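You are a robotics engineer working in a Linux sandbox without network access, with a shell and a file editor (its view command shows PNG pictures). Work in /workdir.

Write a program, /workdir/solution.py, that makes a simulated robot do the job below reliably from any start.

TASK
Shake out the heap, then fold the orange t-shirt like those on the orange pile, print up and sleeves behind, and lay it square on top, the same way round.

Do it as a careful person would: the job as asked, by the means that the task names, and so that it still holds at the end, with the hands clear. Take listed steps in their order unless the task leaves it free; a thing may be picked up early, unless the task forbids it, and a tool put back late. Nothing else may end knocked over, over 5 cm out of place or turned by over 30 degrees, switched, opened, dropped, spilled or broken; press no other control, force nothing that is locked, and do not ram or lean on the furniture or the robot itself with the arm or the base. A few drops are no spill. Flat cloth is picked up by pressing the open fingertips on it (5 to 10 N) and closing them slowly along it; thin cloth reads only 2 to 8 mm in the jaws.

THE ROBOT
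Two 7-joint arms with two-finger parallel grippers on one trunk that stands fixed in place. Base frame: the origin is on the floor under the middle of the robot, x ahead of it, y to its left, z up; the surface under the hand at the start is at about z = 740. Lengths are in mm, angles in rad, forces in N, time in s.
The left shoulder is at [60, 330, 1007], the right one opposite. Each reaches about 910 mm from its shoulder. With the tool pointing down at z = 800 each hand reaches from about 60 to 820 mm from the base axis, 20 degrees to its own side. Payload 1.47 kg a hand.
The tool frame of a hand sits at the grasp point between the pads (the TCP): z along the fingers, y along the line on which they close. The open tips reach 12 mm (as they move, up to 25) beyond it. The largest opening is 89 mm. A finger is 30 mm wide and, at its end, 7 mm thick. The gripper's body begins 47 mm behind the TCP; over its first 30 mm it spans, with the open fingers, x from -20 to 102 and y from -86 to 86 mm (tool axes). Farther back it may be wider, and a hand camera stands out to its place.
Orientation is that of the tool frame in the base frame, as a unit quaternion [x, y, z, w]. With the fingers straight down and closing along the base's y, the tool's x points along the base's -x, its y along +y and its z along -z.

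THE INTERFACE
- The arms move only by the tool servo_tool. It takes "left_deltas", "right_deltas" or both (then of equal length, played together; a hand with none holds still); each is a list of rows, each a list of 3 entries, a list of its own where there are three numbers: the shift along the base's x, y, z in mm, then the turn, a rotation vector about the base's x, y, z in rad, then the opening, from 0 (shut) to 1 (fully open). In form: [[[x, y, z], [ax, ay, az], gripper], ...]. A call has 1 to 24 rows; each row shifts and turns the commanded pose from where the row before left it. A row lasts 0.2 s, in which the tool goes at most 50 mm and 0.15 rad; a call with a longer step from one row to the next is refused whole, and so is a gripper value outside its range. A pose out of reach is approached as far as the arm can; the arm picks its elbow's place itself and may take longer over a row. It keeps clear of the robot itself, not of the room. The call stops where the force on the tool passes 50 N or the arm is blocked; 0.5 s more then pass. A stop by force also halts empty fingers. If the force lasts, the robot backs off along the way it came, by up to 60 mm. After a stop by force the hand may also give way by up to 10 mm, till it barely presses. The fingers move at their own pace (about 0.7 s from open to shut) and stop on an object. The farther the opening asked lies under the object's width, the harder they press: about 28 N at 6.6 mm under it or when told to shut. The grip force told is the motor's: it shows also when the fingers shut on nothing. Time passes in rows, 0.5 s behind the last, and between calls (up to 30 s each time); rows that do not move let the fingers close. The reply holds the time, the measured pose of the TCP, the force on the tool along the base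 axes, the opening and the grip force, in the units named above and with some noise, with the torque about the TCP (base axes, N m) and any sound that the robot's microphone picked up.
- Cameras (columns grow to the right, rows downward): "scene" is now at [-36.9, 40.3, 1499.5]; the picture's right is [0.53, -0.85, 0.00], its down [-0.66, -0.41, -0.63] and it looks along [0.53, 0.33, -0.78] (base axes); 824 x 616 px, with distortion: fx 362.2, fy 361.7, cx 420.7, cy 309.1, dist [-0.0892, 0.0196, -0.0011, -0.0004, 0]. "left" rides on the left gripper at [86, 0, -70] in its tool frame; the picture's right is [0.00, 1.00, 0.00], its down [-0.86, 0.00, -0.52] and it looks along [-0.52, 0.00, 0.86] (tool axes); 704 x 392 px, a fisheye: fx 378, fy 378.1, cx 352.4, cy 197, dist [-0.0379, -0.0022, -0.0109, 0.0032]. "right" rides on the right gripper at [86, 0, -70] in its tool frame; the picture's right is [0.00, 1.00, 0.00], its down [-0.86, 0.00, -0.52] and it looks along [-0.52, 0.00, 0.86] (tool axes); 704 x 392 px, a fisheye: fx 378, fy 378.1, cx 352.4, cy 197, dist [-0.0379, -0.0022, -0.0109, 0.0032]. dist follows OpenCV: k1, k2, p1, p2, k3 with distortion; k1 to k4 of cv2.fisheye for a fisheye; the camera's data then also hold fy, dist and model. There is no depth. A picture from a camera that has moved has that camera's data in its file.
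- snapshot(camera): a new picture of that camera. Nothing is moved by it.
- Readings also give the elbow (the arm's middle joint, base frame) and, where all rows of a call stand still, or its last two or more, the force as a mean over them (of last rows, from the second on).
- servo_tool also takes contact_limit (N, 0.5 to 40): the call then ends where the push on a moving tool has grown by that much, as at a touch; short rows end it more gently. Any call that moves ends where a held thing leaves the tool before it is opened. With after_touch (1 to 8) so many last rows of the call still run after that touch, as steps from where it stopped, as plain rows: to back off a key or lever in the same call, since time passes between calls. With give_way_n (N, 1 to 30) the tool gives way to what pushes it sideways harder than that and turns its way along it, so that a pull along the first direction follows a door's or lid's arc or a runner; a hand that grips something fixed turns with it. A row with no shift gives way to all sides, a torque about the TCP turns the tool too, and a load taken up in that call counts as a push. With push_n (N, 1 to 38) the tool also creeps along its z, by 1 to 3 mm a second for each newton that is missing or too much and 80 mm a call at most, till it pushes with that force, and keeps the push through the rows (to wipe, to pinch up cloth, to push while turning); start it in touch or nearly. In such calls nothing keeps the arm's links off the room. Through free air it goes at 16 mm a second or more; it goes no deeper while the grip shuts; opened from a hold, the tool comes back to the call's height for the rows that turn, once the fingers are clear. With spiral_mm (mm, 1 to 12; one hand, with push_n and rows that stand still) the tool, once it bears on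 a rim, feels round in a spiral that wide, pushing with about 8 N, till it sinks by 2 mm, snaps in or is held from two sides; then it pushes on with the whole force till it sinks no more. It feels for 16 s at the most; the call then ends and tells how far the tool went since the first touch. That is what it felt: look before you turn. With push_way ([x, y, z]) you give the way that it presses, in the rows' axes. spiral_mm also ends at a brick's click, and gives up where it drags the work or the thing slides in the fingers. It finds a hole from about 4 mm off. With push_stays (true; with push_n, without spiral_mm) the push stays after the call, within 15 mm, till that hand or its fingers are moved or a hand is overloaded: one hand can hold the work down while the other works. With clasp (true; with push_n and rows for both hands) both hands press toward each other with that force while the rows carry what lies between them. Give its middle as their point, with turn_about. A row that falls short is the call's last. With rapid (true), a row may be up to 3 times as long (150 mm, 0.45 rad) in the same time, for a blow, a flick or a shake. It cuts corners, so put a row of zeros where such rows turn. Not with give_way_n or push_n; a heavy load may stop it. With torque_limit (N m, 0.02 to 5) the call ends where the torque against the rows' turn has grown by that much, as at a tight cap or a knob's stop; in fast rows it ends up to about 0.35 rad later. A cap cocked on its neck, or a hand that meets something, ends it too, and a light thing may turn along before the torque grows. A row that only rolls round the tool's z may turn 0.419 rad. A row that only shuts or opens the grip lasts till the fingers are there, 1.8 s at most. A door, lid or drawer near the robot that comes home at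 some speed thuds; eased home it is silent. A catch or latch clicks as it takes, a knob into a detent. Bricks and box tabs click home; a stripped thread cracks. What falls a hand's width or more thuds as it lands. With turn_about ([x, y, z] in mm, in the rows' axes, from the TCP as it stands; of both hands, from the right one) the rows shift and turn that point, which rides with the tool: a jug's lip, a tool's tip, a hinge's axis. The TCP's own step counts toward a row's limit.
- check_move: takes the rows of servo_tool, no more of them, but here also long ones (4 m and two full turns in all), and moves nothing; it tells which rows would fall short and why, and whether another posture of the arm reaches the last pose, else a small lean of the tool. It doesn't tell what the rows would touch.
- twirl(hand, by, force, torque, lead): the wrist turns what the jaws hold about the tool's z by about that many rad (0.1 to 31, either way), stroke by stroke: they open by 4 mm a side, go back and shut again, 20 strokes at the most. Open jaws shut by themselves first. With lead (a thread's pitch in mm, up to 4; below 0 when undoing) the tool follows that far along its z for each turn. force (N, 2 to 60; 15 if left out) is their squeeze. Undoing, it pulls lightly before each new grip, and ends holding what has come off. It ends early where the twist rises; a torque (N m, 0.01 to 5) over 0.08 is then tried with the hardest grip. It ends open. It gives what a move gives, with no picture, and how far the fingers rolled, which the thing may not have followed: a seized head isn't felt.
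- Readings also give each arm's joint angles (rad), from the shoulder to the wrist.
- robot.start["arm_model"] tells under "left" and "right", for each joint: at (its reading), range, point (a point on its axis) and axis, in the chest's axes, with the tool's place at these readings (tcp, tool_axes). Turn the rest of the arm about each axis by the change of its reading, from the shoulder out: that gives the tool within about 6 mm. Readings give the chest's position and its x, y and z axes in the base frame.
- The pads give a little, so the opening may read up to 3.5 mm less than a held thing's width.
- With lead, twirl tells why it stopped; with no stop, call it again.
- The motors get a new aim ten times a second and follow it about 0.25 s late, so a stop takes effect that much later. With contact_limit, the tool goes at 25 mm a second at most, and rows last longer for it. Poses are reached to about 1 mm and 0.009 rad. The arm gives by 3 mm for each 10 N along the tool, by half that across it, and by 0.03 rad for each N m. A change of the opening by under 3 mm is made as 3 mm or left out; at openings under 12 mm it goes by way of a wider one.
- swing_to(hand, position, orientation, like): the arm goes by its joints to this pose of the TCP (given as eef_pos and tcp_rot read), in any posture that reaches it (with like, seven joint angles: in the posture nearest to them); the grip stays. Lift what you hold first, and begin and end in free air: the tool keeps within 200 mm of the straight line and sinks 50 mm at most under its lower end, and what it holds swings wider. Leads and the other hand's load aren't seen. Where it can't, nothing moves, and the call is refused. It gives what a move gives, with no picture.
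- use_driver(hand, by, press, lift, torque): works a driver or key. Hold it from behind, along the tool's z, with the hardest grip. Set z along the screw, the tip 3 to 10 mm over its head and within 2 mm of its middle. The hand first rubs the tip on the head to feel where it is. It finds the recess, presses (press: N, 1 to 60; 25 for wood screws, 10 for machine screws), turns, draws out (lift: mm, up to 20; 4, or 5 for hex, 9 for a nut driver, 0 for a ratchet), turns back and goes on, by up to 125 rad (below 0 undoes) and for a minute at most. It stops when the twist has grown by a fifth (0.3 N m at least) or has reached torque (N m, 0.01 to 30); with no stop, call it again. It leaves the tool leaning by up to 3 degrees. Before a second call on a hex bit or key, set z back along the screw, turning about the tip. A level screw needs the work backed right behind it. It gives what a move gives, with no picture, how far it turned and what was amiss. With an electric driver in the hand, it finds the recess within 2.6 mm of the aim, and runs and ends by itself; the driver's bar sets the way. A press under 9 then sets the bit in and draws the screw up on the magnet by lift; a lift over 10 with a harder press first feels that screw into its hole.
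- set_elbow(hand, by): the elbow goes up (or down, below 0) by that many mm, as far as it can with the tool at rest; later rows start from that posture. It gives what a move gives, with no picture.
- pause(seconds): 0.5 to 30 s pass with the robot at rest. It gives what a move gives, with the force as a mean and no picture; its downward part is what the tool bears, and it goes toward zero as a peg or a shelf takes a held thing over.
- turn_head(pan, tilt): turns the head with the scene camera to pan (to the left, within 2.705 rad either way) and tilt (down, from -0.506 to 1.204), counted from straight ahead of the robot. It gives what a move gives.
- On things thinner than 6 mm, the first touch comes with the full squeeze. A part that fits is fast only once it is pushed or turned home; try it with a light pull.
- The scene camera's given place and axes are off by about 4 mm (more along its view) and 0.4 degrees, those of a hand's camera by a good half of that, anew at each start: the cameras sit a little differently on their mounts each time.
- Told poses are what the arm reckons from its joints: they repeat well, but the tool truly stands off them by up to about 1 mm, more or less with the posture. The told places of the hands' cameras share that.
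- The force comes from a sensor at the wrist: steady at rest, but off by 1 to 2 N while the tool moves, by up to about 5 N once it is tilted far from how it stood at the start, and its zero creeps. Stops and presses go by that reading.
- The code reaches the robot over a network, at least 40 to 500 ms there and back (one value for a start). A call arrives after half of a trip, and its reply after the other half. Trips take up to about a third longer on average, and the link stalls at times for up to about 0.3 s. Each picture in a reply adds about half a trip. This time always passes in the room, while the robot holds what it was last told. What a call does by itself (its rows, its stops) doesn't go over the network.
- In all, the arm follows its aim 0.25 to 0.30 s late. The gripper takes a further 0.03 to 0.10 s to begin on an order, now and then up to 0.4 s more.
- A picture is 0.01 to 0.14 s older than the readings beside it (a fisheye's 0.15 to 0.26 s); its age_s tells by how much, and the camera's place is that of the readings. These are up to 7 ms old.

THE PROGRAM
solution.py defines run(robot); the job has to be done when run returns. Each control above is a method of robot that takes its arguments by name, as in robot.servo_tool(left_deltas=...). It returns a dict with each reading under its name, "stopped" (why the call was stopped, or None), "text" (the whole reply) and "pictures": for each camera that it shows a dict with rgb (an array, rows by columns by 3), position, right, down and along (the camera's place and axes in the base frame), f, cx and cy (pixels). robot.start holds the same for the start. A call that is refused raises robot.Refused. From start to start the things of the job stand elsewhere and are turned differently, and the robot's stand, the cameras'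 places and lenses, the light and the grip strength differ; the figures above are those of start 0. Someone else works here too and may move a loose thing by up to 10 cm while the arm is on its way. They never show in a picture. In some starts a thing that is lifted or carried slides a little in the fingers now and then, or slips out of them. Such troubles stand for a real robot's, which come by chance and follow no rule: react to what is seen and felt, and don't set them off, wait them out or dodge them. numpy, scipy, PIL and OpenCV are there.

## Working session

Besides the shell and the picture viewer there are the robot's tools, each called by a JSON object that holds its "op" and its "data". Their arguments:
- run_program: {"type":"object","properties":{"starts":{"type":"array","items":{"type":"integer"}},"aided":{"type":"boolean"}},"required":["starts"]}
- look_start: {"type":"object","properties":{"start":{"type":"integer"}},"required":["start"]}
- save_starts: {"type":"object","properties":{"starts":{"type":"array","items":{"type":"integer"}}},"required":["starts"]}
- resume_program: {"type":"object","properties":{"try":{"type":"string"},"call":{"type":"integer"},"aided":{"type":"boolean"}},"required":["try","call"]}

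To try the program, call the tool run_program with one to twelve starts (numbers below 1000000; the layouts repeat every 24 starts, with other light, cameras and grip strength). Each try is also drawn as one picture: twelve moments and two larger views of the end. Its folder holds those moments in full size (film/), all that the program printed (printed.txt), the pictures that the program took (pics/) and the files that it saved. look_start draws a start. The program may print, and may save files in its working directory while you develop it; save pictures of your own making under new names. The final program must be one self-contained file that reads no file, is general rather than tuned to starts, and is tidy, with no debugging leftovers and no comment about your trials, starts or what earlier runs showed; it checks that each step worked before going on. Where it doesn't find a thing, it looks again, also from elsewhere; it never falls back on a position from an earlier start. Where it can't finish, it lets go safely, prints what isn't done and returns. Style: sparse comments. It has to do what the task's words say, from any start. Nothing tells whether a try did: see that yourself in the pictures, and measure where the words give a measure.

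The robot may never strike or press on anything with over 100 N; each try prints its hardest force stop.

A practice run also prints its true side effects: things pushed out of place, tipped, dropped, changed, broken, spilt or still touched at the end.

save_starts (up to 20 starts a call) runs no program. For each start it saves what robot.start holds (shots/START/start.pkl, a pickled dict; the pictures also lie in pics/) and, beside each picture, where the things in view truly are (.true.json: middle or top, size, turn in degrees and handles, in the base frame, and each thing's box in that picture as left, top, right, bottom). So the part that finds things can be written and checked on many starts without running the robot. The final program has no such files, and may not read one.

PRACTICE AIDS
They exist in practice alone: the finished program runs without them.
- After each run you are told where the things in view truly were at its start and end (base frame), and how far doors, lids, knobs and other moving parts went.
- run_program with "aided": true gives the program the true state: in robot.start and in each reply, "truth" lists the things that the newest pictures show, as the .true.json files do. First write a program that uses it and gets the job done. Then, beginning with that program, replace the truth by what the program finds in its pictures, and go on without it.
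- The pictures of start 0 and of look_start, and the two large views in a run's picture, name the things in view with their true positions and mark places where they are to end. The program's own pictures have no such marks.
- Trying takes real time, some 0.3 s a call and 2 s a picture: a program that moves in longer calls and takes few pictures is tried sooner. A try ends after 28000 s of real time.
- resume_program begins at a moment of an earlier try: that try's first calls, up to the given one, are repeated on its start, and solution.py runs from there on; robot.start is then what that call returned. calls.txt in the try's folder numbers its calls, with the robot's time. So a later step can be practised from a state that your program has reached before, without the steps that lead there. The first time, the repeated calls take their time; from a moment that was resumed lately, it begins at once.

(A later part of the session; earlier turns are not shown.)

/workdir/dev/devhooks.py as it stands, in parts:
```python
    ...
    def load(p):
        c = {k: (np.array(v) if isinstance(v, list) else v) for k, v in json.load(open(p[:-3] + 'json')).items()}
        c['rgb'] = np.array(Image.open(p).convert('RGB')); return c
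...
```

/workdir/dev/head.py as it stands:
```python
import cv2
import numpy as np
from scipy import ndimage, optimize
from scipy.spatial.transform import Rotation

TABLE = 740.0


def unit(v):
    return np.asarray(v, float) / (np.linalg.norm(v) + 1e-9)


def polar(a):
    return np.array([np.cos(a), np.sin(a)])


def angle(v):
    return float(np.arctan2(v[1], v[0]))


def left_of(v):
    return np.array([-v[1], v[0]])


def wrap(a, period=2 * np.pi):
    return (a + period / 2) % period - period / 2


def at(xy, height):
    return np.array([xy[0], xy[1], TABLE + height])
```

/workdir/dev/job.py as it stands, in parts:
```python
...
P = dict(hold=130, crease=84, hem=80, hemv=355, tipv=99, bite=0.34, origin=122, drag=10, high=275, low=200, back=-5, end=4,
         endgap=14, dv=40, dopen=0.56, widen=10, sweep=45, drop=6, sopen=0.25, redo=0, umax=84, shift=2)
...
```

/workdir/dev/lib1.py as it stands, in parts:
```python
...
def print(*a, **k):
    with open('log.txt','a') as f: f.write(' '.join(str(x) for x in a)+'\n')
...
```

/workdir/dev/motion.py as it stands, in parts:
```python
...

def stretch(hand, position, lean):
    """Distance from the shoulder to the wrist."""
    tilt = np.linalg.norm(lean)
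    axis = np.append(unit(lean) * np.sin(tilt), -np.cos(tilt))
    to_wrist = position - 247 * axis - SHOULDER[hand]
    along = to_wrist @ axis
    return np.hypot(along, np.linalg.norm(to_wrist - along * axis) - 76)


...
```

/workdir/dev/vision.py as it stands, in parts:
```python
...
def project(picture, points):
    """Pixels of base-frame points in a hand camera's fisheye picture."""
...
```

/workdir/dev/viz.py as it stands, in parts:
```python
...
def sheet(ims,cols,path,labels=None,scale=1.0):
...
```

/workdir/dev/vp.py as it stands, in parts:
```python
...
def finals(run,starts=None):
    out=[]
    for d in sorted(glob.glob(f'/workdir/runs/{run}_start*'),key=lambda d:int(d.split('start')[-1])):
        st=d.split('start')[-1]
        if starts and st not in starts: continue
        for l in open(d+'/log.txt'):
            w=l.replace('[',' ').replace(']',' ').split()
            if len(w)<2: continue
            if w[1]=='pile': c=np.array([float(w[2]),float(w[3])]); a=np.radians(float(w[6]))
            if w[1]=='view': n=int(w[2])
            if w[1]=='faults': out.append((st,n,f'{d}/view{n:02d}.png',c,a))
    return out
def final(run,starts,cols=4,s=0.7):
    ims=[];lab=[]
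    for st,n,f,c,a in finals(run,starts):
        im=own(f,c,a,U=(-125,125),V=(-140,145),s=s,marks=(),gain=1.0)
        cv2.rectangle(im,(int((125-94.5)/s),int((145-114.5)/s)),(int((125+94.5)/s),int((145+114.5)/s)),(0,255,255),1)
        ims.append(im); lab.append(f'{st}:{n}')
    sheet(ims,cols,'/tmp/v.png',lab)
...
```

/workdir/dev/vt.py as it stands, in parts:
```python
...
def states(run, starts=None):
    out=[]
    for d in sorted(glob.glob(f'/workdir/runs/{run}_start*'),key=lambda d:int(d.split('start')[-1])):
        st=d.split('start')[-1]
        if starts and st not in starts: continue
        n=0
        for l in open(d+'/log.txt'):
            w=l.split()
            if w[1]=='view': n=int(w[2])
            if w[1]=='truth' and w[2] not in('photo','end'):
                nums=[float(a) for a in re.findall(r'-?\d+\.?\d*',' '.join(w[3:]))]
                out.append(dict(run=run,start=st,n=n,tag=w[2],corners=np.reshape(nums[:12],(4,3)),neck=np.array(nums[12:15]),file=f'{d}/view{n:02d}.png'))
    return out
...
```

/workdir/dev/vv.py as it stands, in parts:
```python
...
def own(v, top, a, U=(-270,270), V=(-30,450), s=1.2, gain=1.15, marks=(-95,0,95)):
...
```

View /tmp/v.png

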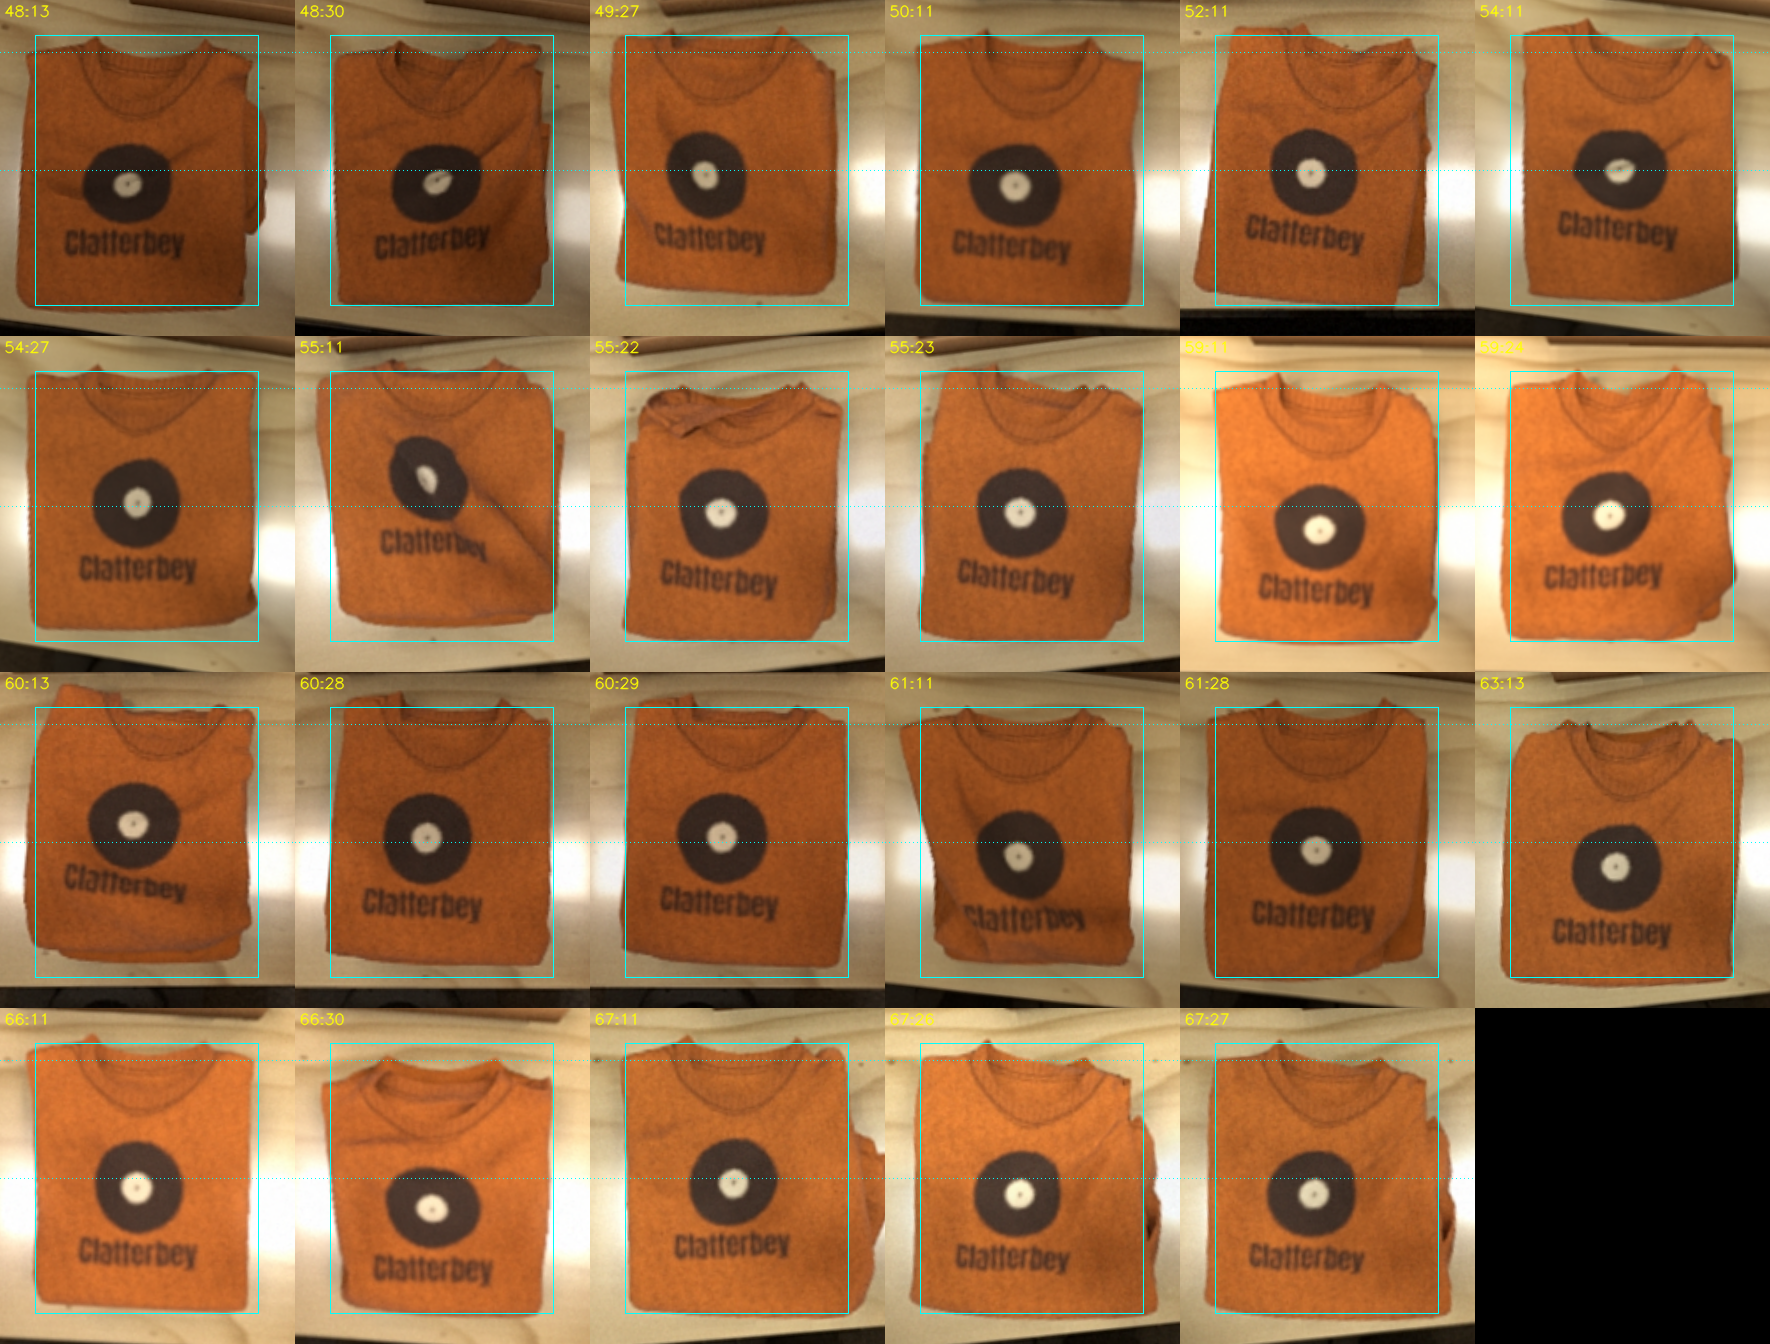

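```bash
cd /workdir/dev; cat > vside.py <<'E'
import sys
from vv import *
run=sys.argv[1]; ims=[];lab=[]
for d in sorted(glob.glob(f'/workdir/runs/{run}_start*'),key=lambda d:int(d.split('start')[-1])):
    s=d.split('start')[-1]
    if sys.argv[2]!='all' and s not in sys.argv[2].split(','): continue
    L=[l.replace('[',' ').replace(']',' ').split() for l in open(d+'/log.txt')]
    piles=[w for w in L if w[1:2]==['pile']]
    if not piles: continue
    c=np.array([float(piles[-1][2]),float(piles[-1][3])])
    for f in sorted(glob.glob(d+'/pics/*_left.json')):
        if json.load(open(f))['position'][2]>1050: continue
        p=load(f[:-4]+'png')
        X,Z=np.meshgrid(np.arange(-150,150,0.72),np.arange(115,-25,-0.72))
        u,v=project(p,np.stack([c[0]+X,c[1]+0*X,TABLE+Z],-1))
        im=cv2.remap(p['rgb'],u.astype(np.float32),v.astype(np.float32),cv2.INTER_CUBIC)
        ims.append(np.clip(im*(150/np.percentile(im[...,0],70)),0,255).astype(np.uint8)); lab.append(s)
sheet(ims,4,'/tmp/v.png',lab)
E
sed -i "s/glob.glob(d+'\/pics\/\*_left.json')/glob.glob(d+'\/pics\/*[0-9]_left.json')/" vside.py; python3 vside.py 016 all
```

```text
(no output)
```

View /tmp/v.png

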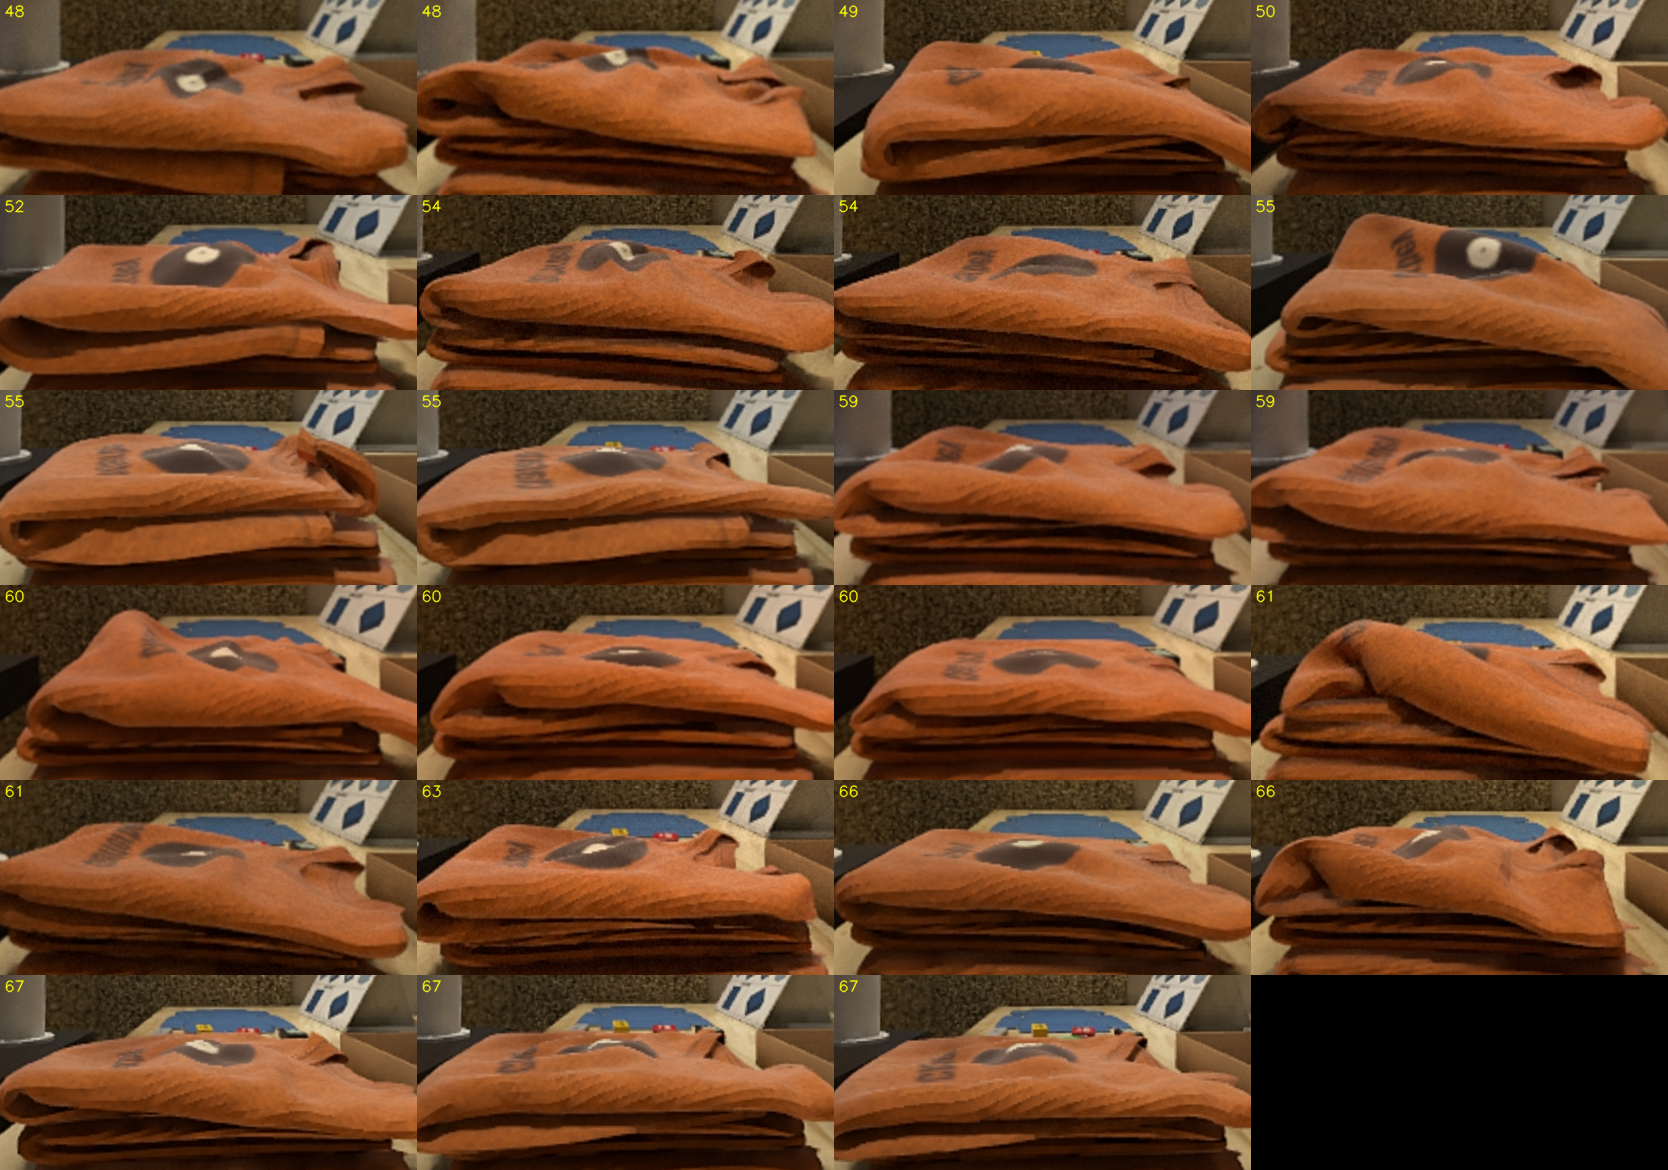

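```bash
cd /workdir/dev; sed -i "s/            w=l.split()\$/            w=l.split()+['']/; s/not in('photo','end')/not in('photo','end','pressed')/" vt.py; python3 vt.py 016 52,66 all 9 0.55
```

```text
(no output)
```

View /tmp/v.png

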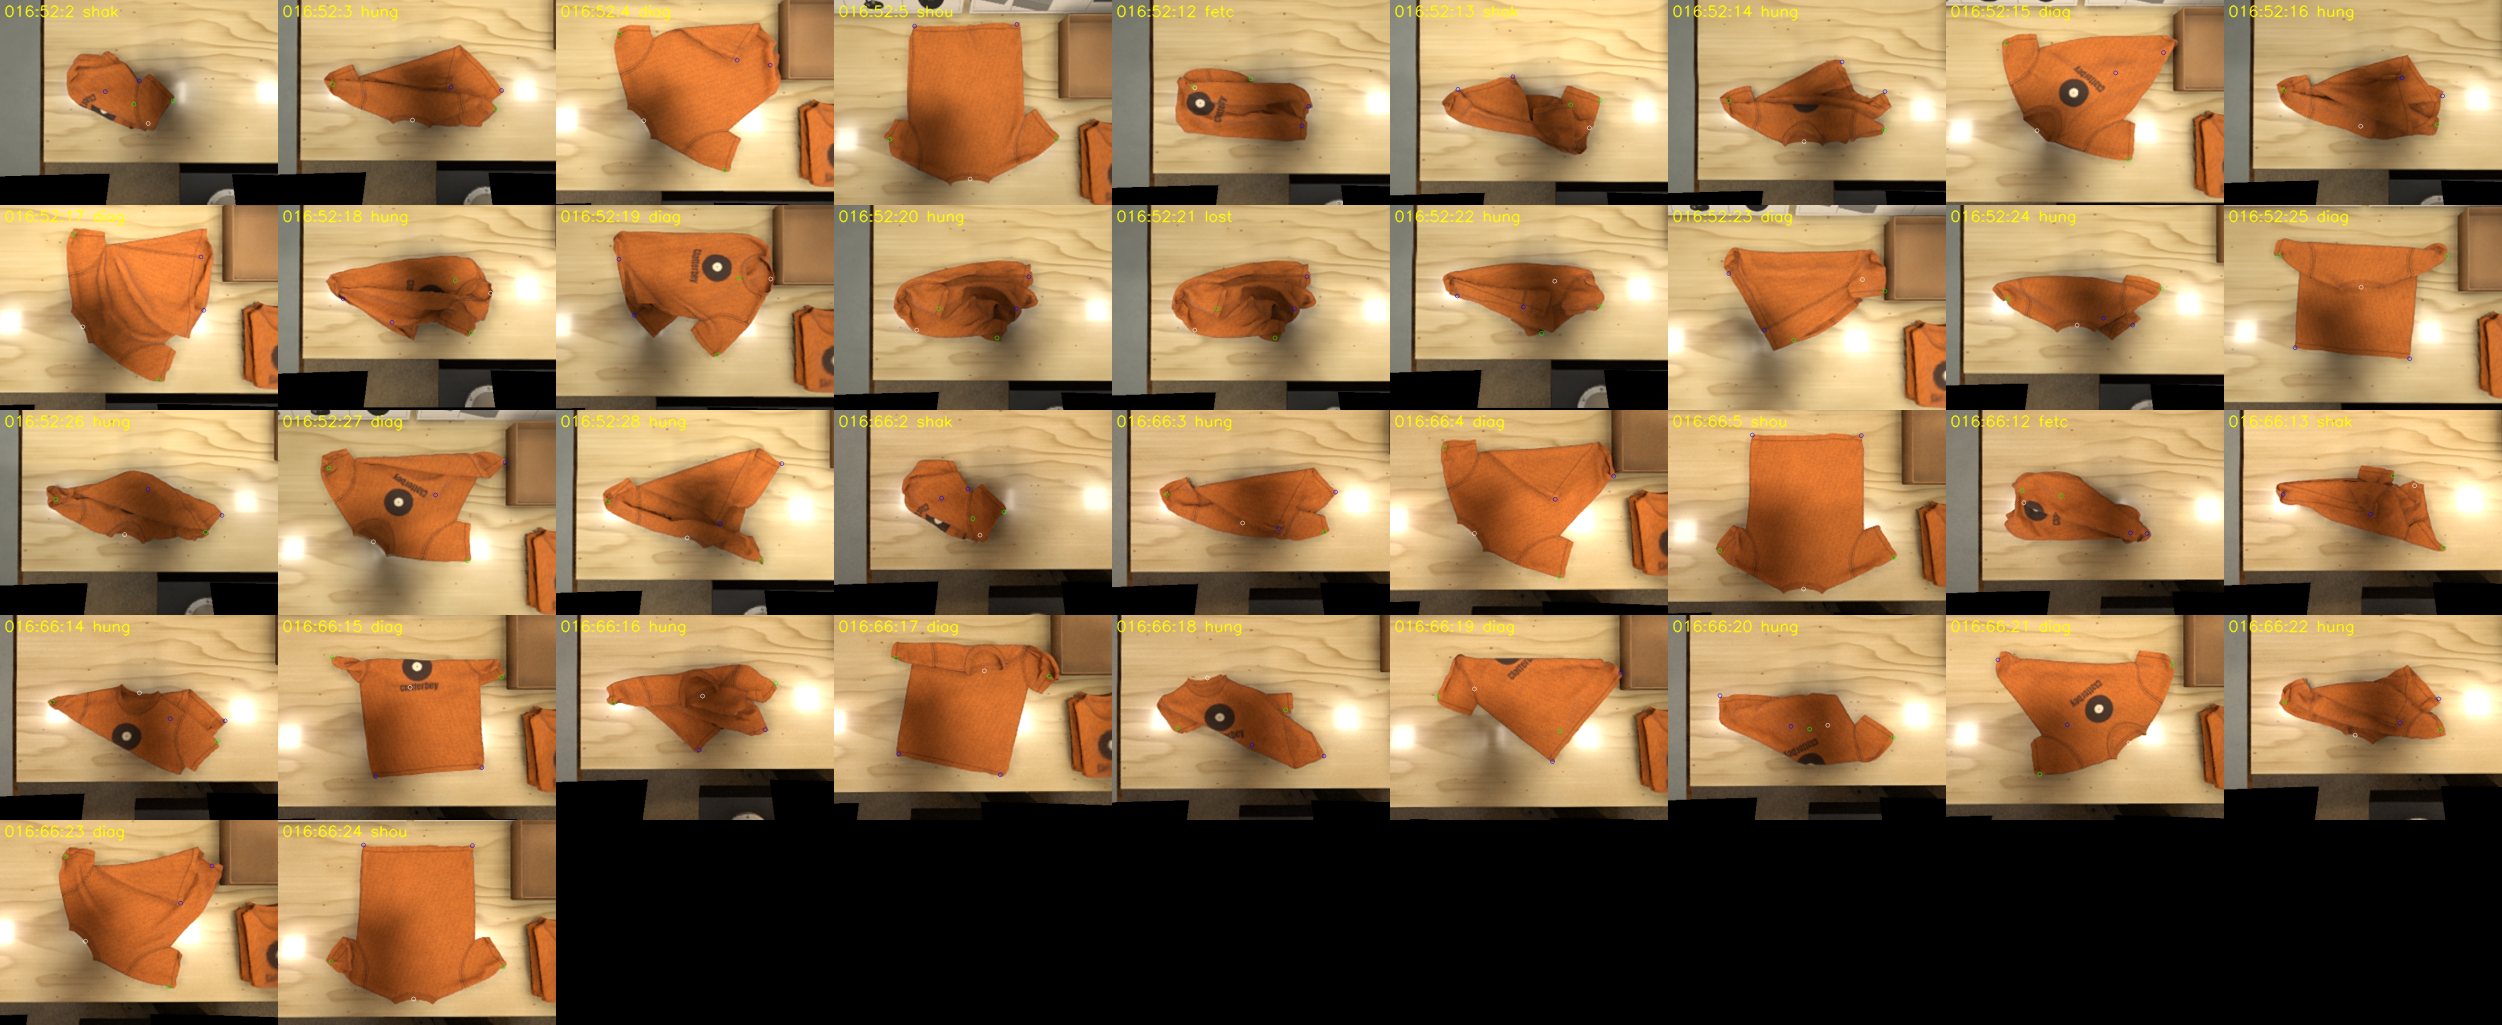

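```bash
cd /workdir/dev; cat > vstrip.py <<'E'
import sys
from vv import *
def strips(run):
    out=[]
    for d in sorted(glob.glob(f'/workdir/runs/{run}_start*'),key=lambda d:int(d.split('start')[-1])):
        st=d.split('start')[-1]
        for l in open(d+'/log.txt'):
            w=l.replace('[',' ').replace(']',' ').split()+['','']
            if w[1]=='view': n=int(w[2])
            if w[1]=='flat': a=float(w[-3])
            if w[1]=='edges': top=(float(w[3]),float(w[4]))
            if w[1]==sys.argv[2]: out.append((st,n,f'{d}/view{n:02d}.png',top,a))
    return out
ims=[];lab=[]
V=eval(sys.argv[5]) if len(sys.argv)>5 else (-20,445)
for st,n,f,top,a in strips(sys.argv[1]):
    im=own(f,top,a,U=(-125,125),V=V,s=float(sys.argv[4]),marks=()).astype(np.float32)
    g=im[...,0]+5; k=(g/cv2.GaussianBlur(g,(0,0),12))**2.2*170/g
    ims.append(np.clip(im*k[...,None],0,255).astype(np.uint8)); lab.append(f'{st}:{n}')
sheet(ims,int(sys.argv[3]),'/tmp/v.png',lab)
E
python3 vstrip.py 016 strip 8 1.05
```

```text
(no output)
```

View /tmp/v.png

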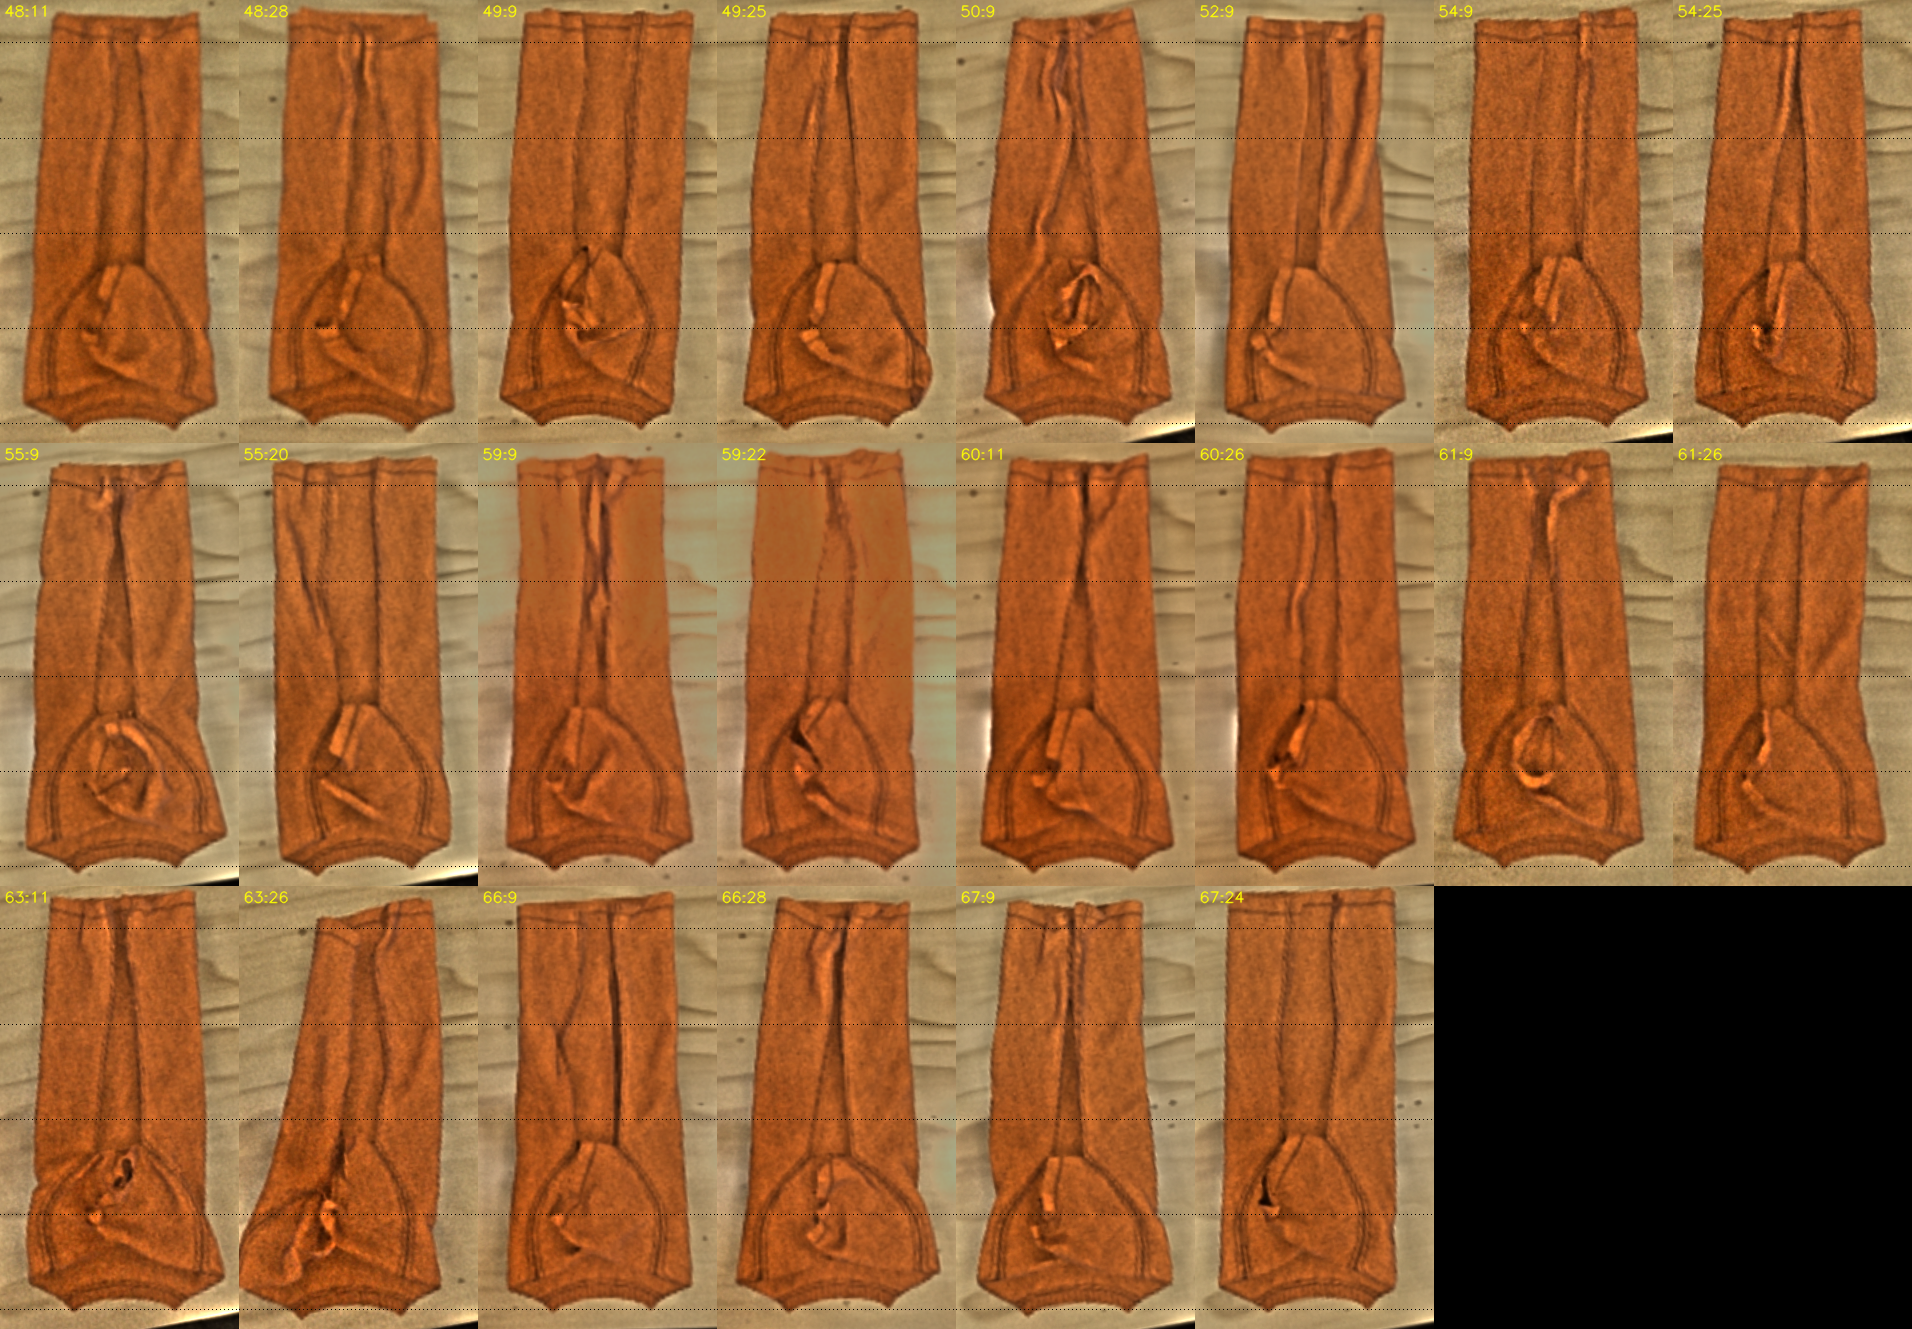

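```bash
cd /workdir/dev; cat > hang.py <<'E'
import sys
from vv import *
for run in sys.argv[2:]:
  for d in sorted(glob.glob(f'/workdir/runs/{run}_start*'),key=lambda d:int(d.split('start')[-1])):
    k=0
    for l in open(d+'/log.txt'):
        w=l.replace('[',' ').replace(']',' ').split()+['','']
        if w[1]=='P': P=eval(l.split(' ',2)[2])
        if w[1]=='view': n=w[2]
        if w[1]=='pile': c=np.array([float(w[2]),float(w[3])]); a=np.radians(float(w[6])); fr=np.array([left_of(polar(a)),polar(a)])
        if w[1]=='pinch': pin=(w[2],w[5])
        if w[1]=='drape': k=0; out=f"{run}:{d.split('start')[-1]} {[P.get(x) for x in sys.argv[1].split(',')]} {pin}"
        if w[1]=='faults': f=' '.join(w[2:])
        if w[1]=='truth' and w[2] in('photo','end'):
            p=np.array(w[3:18],float).reshape(5,3); q=np.c_[(p[:,:2]-c)@fr.T,p[:,2]-782].round().astype(int); k+=1
            s=lambda r:' '.join('%4d'%x for x in r)
            if k==1: out+=f"\n    hem {s(q[0])} |{s(q[1])} slv {s(q[2]-q[4])} |{s(q[3]-q[4])}"
            if k==3: out+=f"  >> hem {s(q[0])} |{s(q[1])}"
            if w[2]=='end': print(out+f"\n    end v{n} slv {s(q[2])} |{s(q[3])}  {f} z{w[19]}")
E
python3 hang.py dv,umax,tipv,widen,hem 016
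```

```text
016:48 [47, 90, 94, 16, 88] ('6.5', '4.7')
    hem   40  103   40 | -49  113   35 slv -111   75  -44 | -23   47  -15  >> hem   59   51   16 | -25   43   31
    end v13 slv -109   26  -29 | -26   41   12  -100 110 -120 112 14 16.6 0.898 0.0741   z813
016:48 [40, 84, 104, 6, 80] ('5', '6.8')
    hem  -10   78   32 | -47  105   40 slv   19   53  -41 | -32   38  -42  >> hem    6   50    9 | -50   42   15
    end v30 slv   29   32    9 | -28   23   15  -91 91.6 -114 112 3.15 16.6 0.829 0.0798   z821
016:49 [40, 90, 104, 6, 88] ('4.3', '6.9')
    hem    9   81   40 |   2   80   31 slv   13   50  -38 | -36   22  -20  >> hem   19   58   14 |  -6   64   17
    end v27 slv   17   26    7 | -25   49   15  -83.7 107 -105 120 25.9 23.4 0.861 0.0368   z822
016:50 [47, 84, 104, 16, 80] ('5.9', '3.8')
    hem    4   94   42 | -55  105   26 slv    2   55  -42 | -29   38  -24  >> hem    4   50   17 | -51   57   22
    end v11 slv   -2   23    8 | -31   38   12  -93.3 98.9 -116 116 11.1 14.9 0.891 0.034   z817
016:52 [40, 90, 94, 16, 88] ('6.8', '4.3')
    hem   33  102   40 | -12  101   33 slv -107   41  -68 | -12   33  -32  >> hem   45   51   19 | -12   60   21
    end v11 slv  -90   30    1 | -18   32   14  -89.8 112 -117 124 10.4 25.8 0.949 0.0507   z820
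016:54 [40, 84, 104, 6, 88] ('6', '6.4')
    hem    6  109   48 | -71  109   31 slv   17   63  -51 | -22   42  -26  >> hem   11   58   17 | -50   64   15
    end v11 slv   16   12    8 | -26   37   13  -96.8 83.4 -110 127 -0.854 28.5 0.847 0.0483   z822
016:54 [47, 90, 94, 16, 80] ('6.9', '5.3')
    hem   31  116   36 | -68  125   28 slv   23   67  -45 | -10   48  -33  >> hem   47   70   17 | -40   75   17
    end v27 slv   13   38    4 |  -9   50   12  -90.9 101 -104 117 5 30.1 0.955 0.0252   z819
016:55 [40, 84, 94, 16, 80] ('3.2', '5.2')
    hem  -22   80   46 | -55  109   29 slv   -8   61  -75 | -16   41  -40  >> hem  -14   46   12 | -59   63   17
    end v11 slv  -14   19   18 |   3  103    1  -102 106 -102 124 10.3 51.3 0.781 0.082   z838
016:55 [47, 90, 104, 6, 88] ('6.8', '6.4')
    hem   24   69   38 | -72  115   26 slv   24   60  -37 | -35   36  -46  >> hem   30   50   16 | -14   66   23
    end v22 slv    8   12    6 | -37    7   24  -88 95.9 -113 103 12.3 21.7 0.97 0.0255   z832
016:59 [47, 84, 94, 6, 88] ('6.8', '7.2')
    hem   -1   80   33 | -45  103   21 slv   28   62  -43 | -31   37  -19  >> hem   15   57   19 | -53   56   19
    end v11 slv   -5   26    5 | -33   33   11  -92.4 95.6 -116 111 4.81 10.4 0.939 0.0348   z822
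016:59 [40, 90, 104, 16, 80] ('6.8', '6.8')
    hem   28  105   30 | -77  108   32 slv   -7   65  -76 | -15   34  -50  >> hem   35   63   13 | -54   52   19
    end v24 slv  -10    5    8 | -12   21   16  -94.2 101 -113 116 12.7 21.9 0.854 0.038   z823
016:60 [47, 90, 94, 6, 80] ('6.3', '4.5')
    hem   27  109   40 | -37  116   32 slv   31   68  -30 | -30   37  -11  >> hem   32   67   13 | -33   73   14
    end v13 slv   31   35    9 | -36   59   15  -89.1 103 -101 134 8.35 42.6 0.941 0.0444   z835
016:60 [40, 84, 104, 16, 88] ('6.6', '5.9')
    hem    5   81   38 | -60  112   25 slv   35   48  -41 | -41   28  -21  >> hem   10   60   13 | -44   70   17
    end v28 slv   30   27   10 | -47   40   15  -90.8 98.2 -103 127 8.91 31.8 0.966 0.0325   z816
016:61 [47, 90, 104, 6, 80] ('3.7', '6')
    hem   -5   78   34 | -10  105   32 slv   -8   75  -45 | -18   35  -33  >> hem  -13   61   18 | -23   71   24
    end v11 slv    2   30    9 | -15   44   21  -84.8 111 -103 113 7.68 18.2 0.909 0.0625   z835
016:61 [40, 84, 94, 16, 88] ('6', '6.4')
    hem   10   86   42 | -58  112   39 slv   10   50  -52 | -22   32  -21  >> hem   32   50   20 |  -5   62   11
    end v28 slv   12   25   12 | -27   50   15  -84.3 103 -116 120 8.46 22.1 0.967 0.042   z824
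016:63 [40, 90, 104, 16, 80] ('6.5', '6.1')
    hem   25   87   25 | -43   96   22 slv    0   47  -69 | -12   26  -54  >> hem   38   62   21 | -41   56   16
    end v13 slv    3   19    4 | -13   19   15  -102 103 -121 103 2.69 5.96 0.959 0.0279   z816
016:66 [47, 84, 104, 16, 88] ('6.4', '6.1')
    hem    7   88   35 | -33  106   29 slv   35   62  -44 | -32   39  -16  >> hem   17   66   15 | -36   65   30
    end v11 slv   30   26    8 | -32   54   16  -88.4 102 -112 121 7.5 20.5 0.927 0.0243   z814
016:66 [40, 90, 94, 6, 80] ('4.1', '3.5')
    hem   -4   82   29 |  -8   98   27 slv    7   38  -60 | -26   22  -37  >> hem   -5   64   21 | -18   58   30
    end v30 slv   11   22    9 | -24   35   17  -92.3 102 -117 103 6.7 4 0.83 0.0519   z824
016:67 [40, 84, 94, 6, 80] ('4.9', '4.3')
    hem   -8   88   41 |-107  117   40 slv    9   65  -63 | -22   39  -18  >> hem    2   49   18 |-141   22  -40
    end v11 slv    2   15    9 | -23   59    6  -130 97.9 -117 120 0.262 24.3 0.917 0.0366   z811
016:67 [47, 90, 104, 16, 88] ('6.5', '5.7')
    hem   10   83   30 | -71  103   18 slv    4   57  -89 | -23   27  -33  >> hem   28   62    9 | -99   35  -24
    end v26 slv   10    5    4 | -23   41    9  -107 102 -118 115 9.96 13.9 0.951 0.0345   z814
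```

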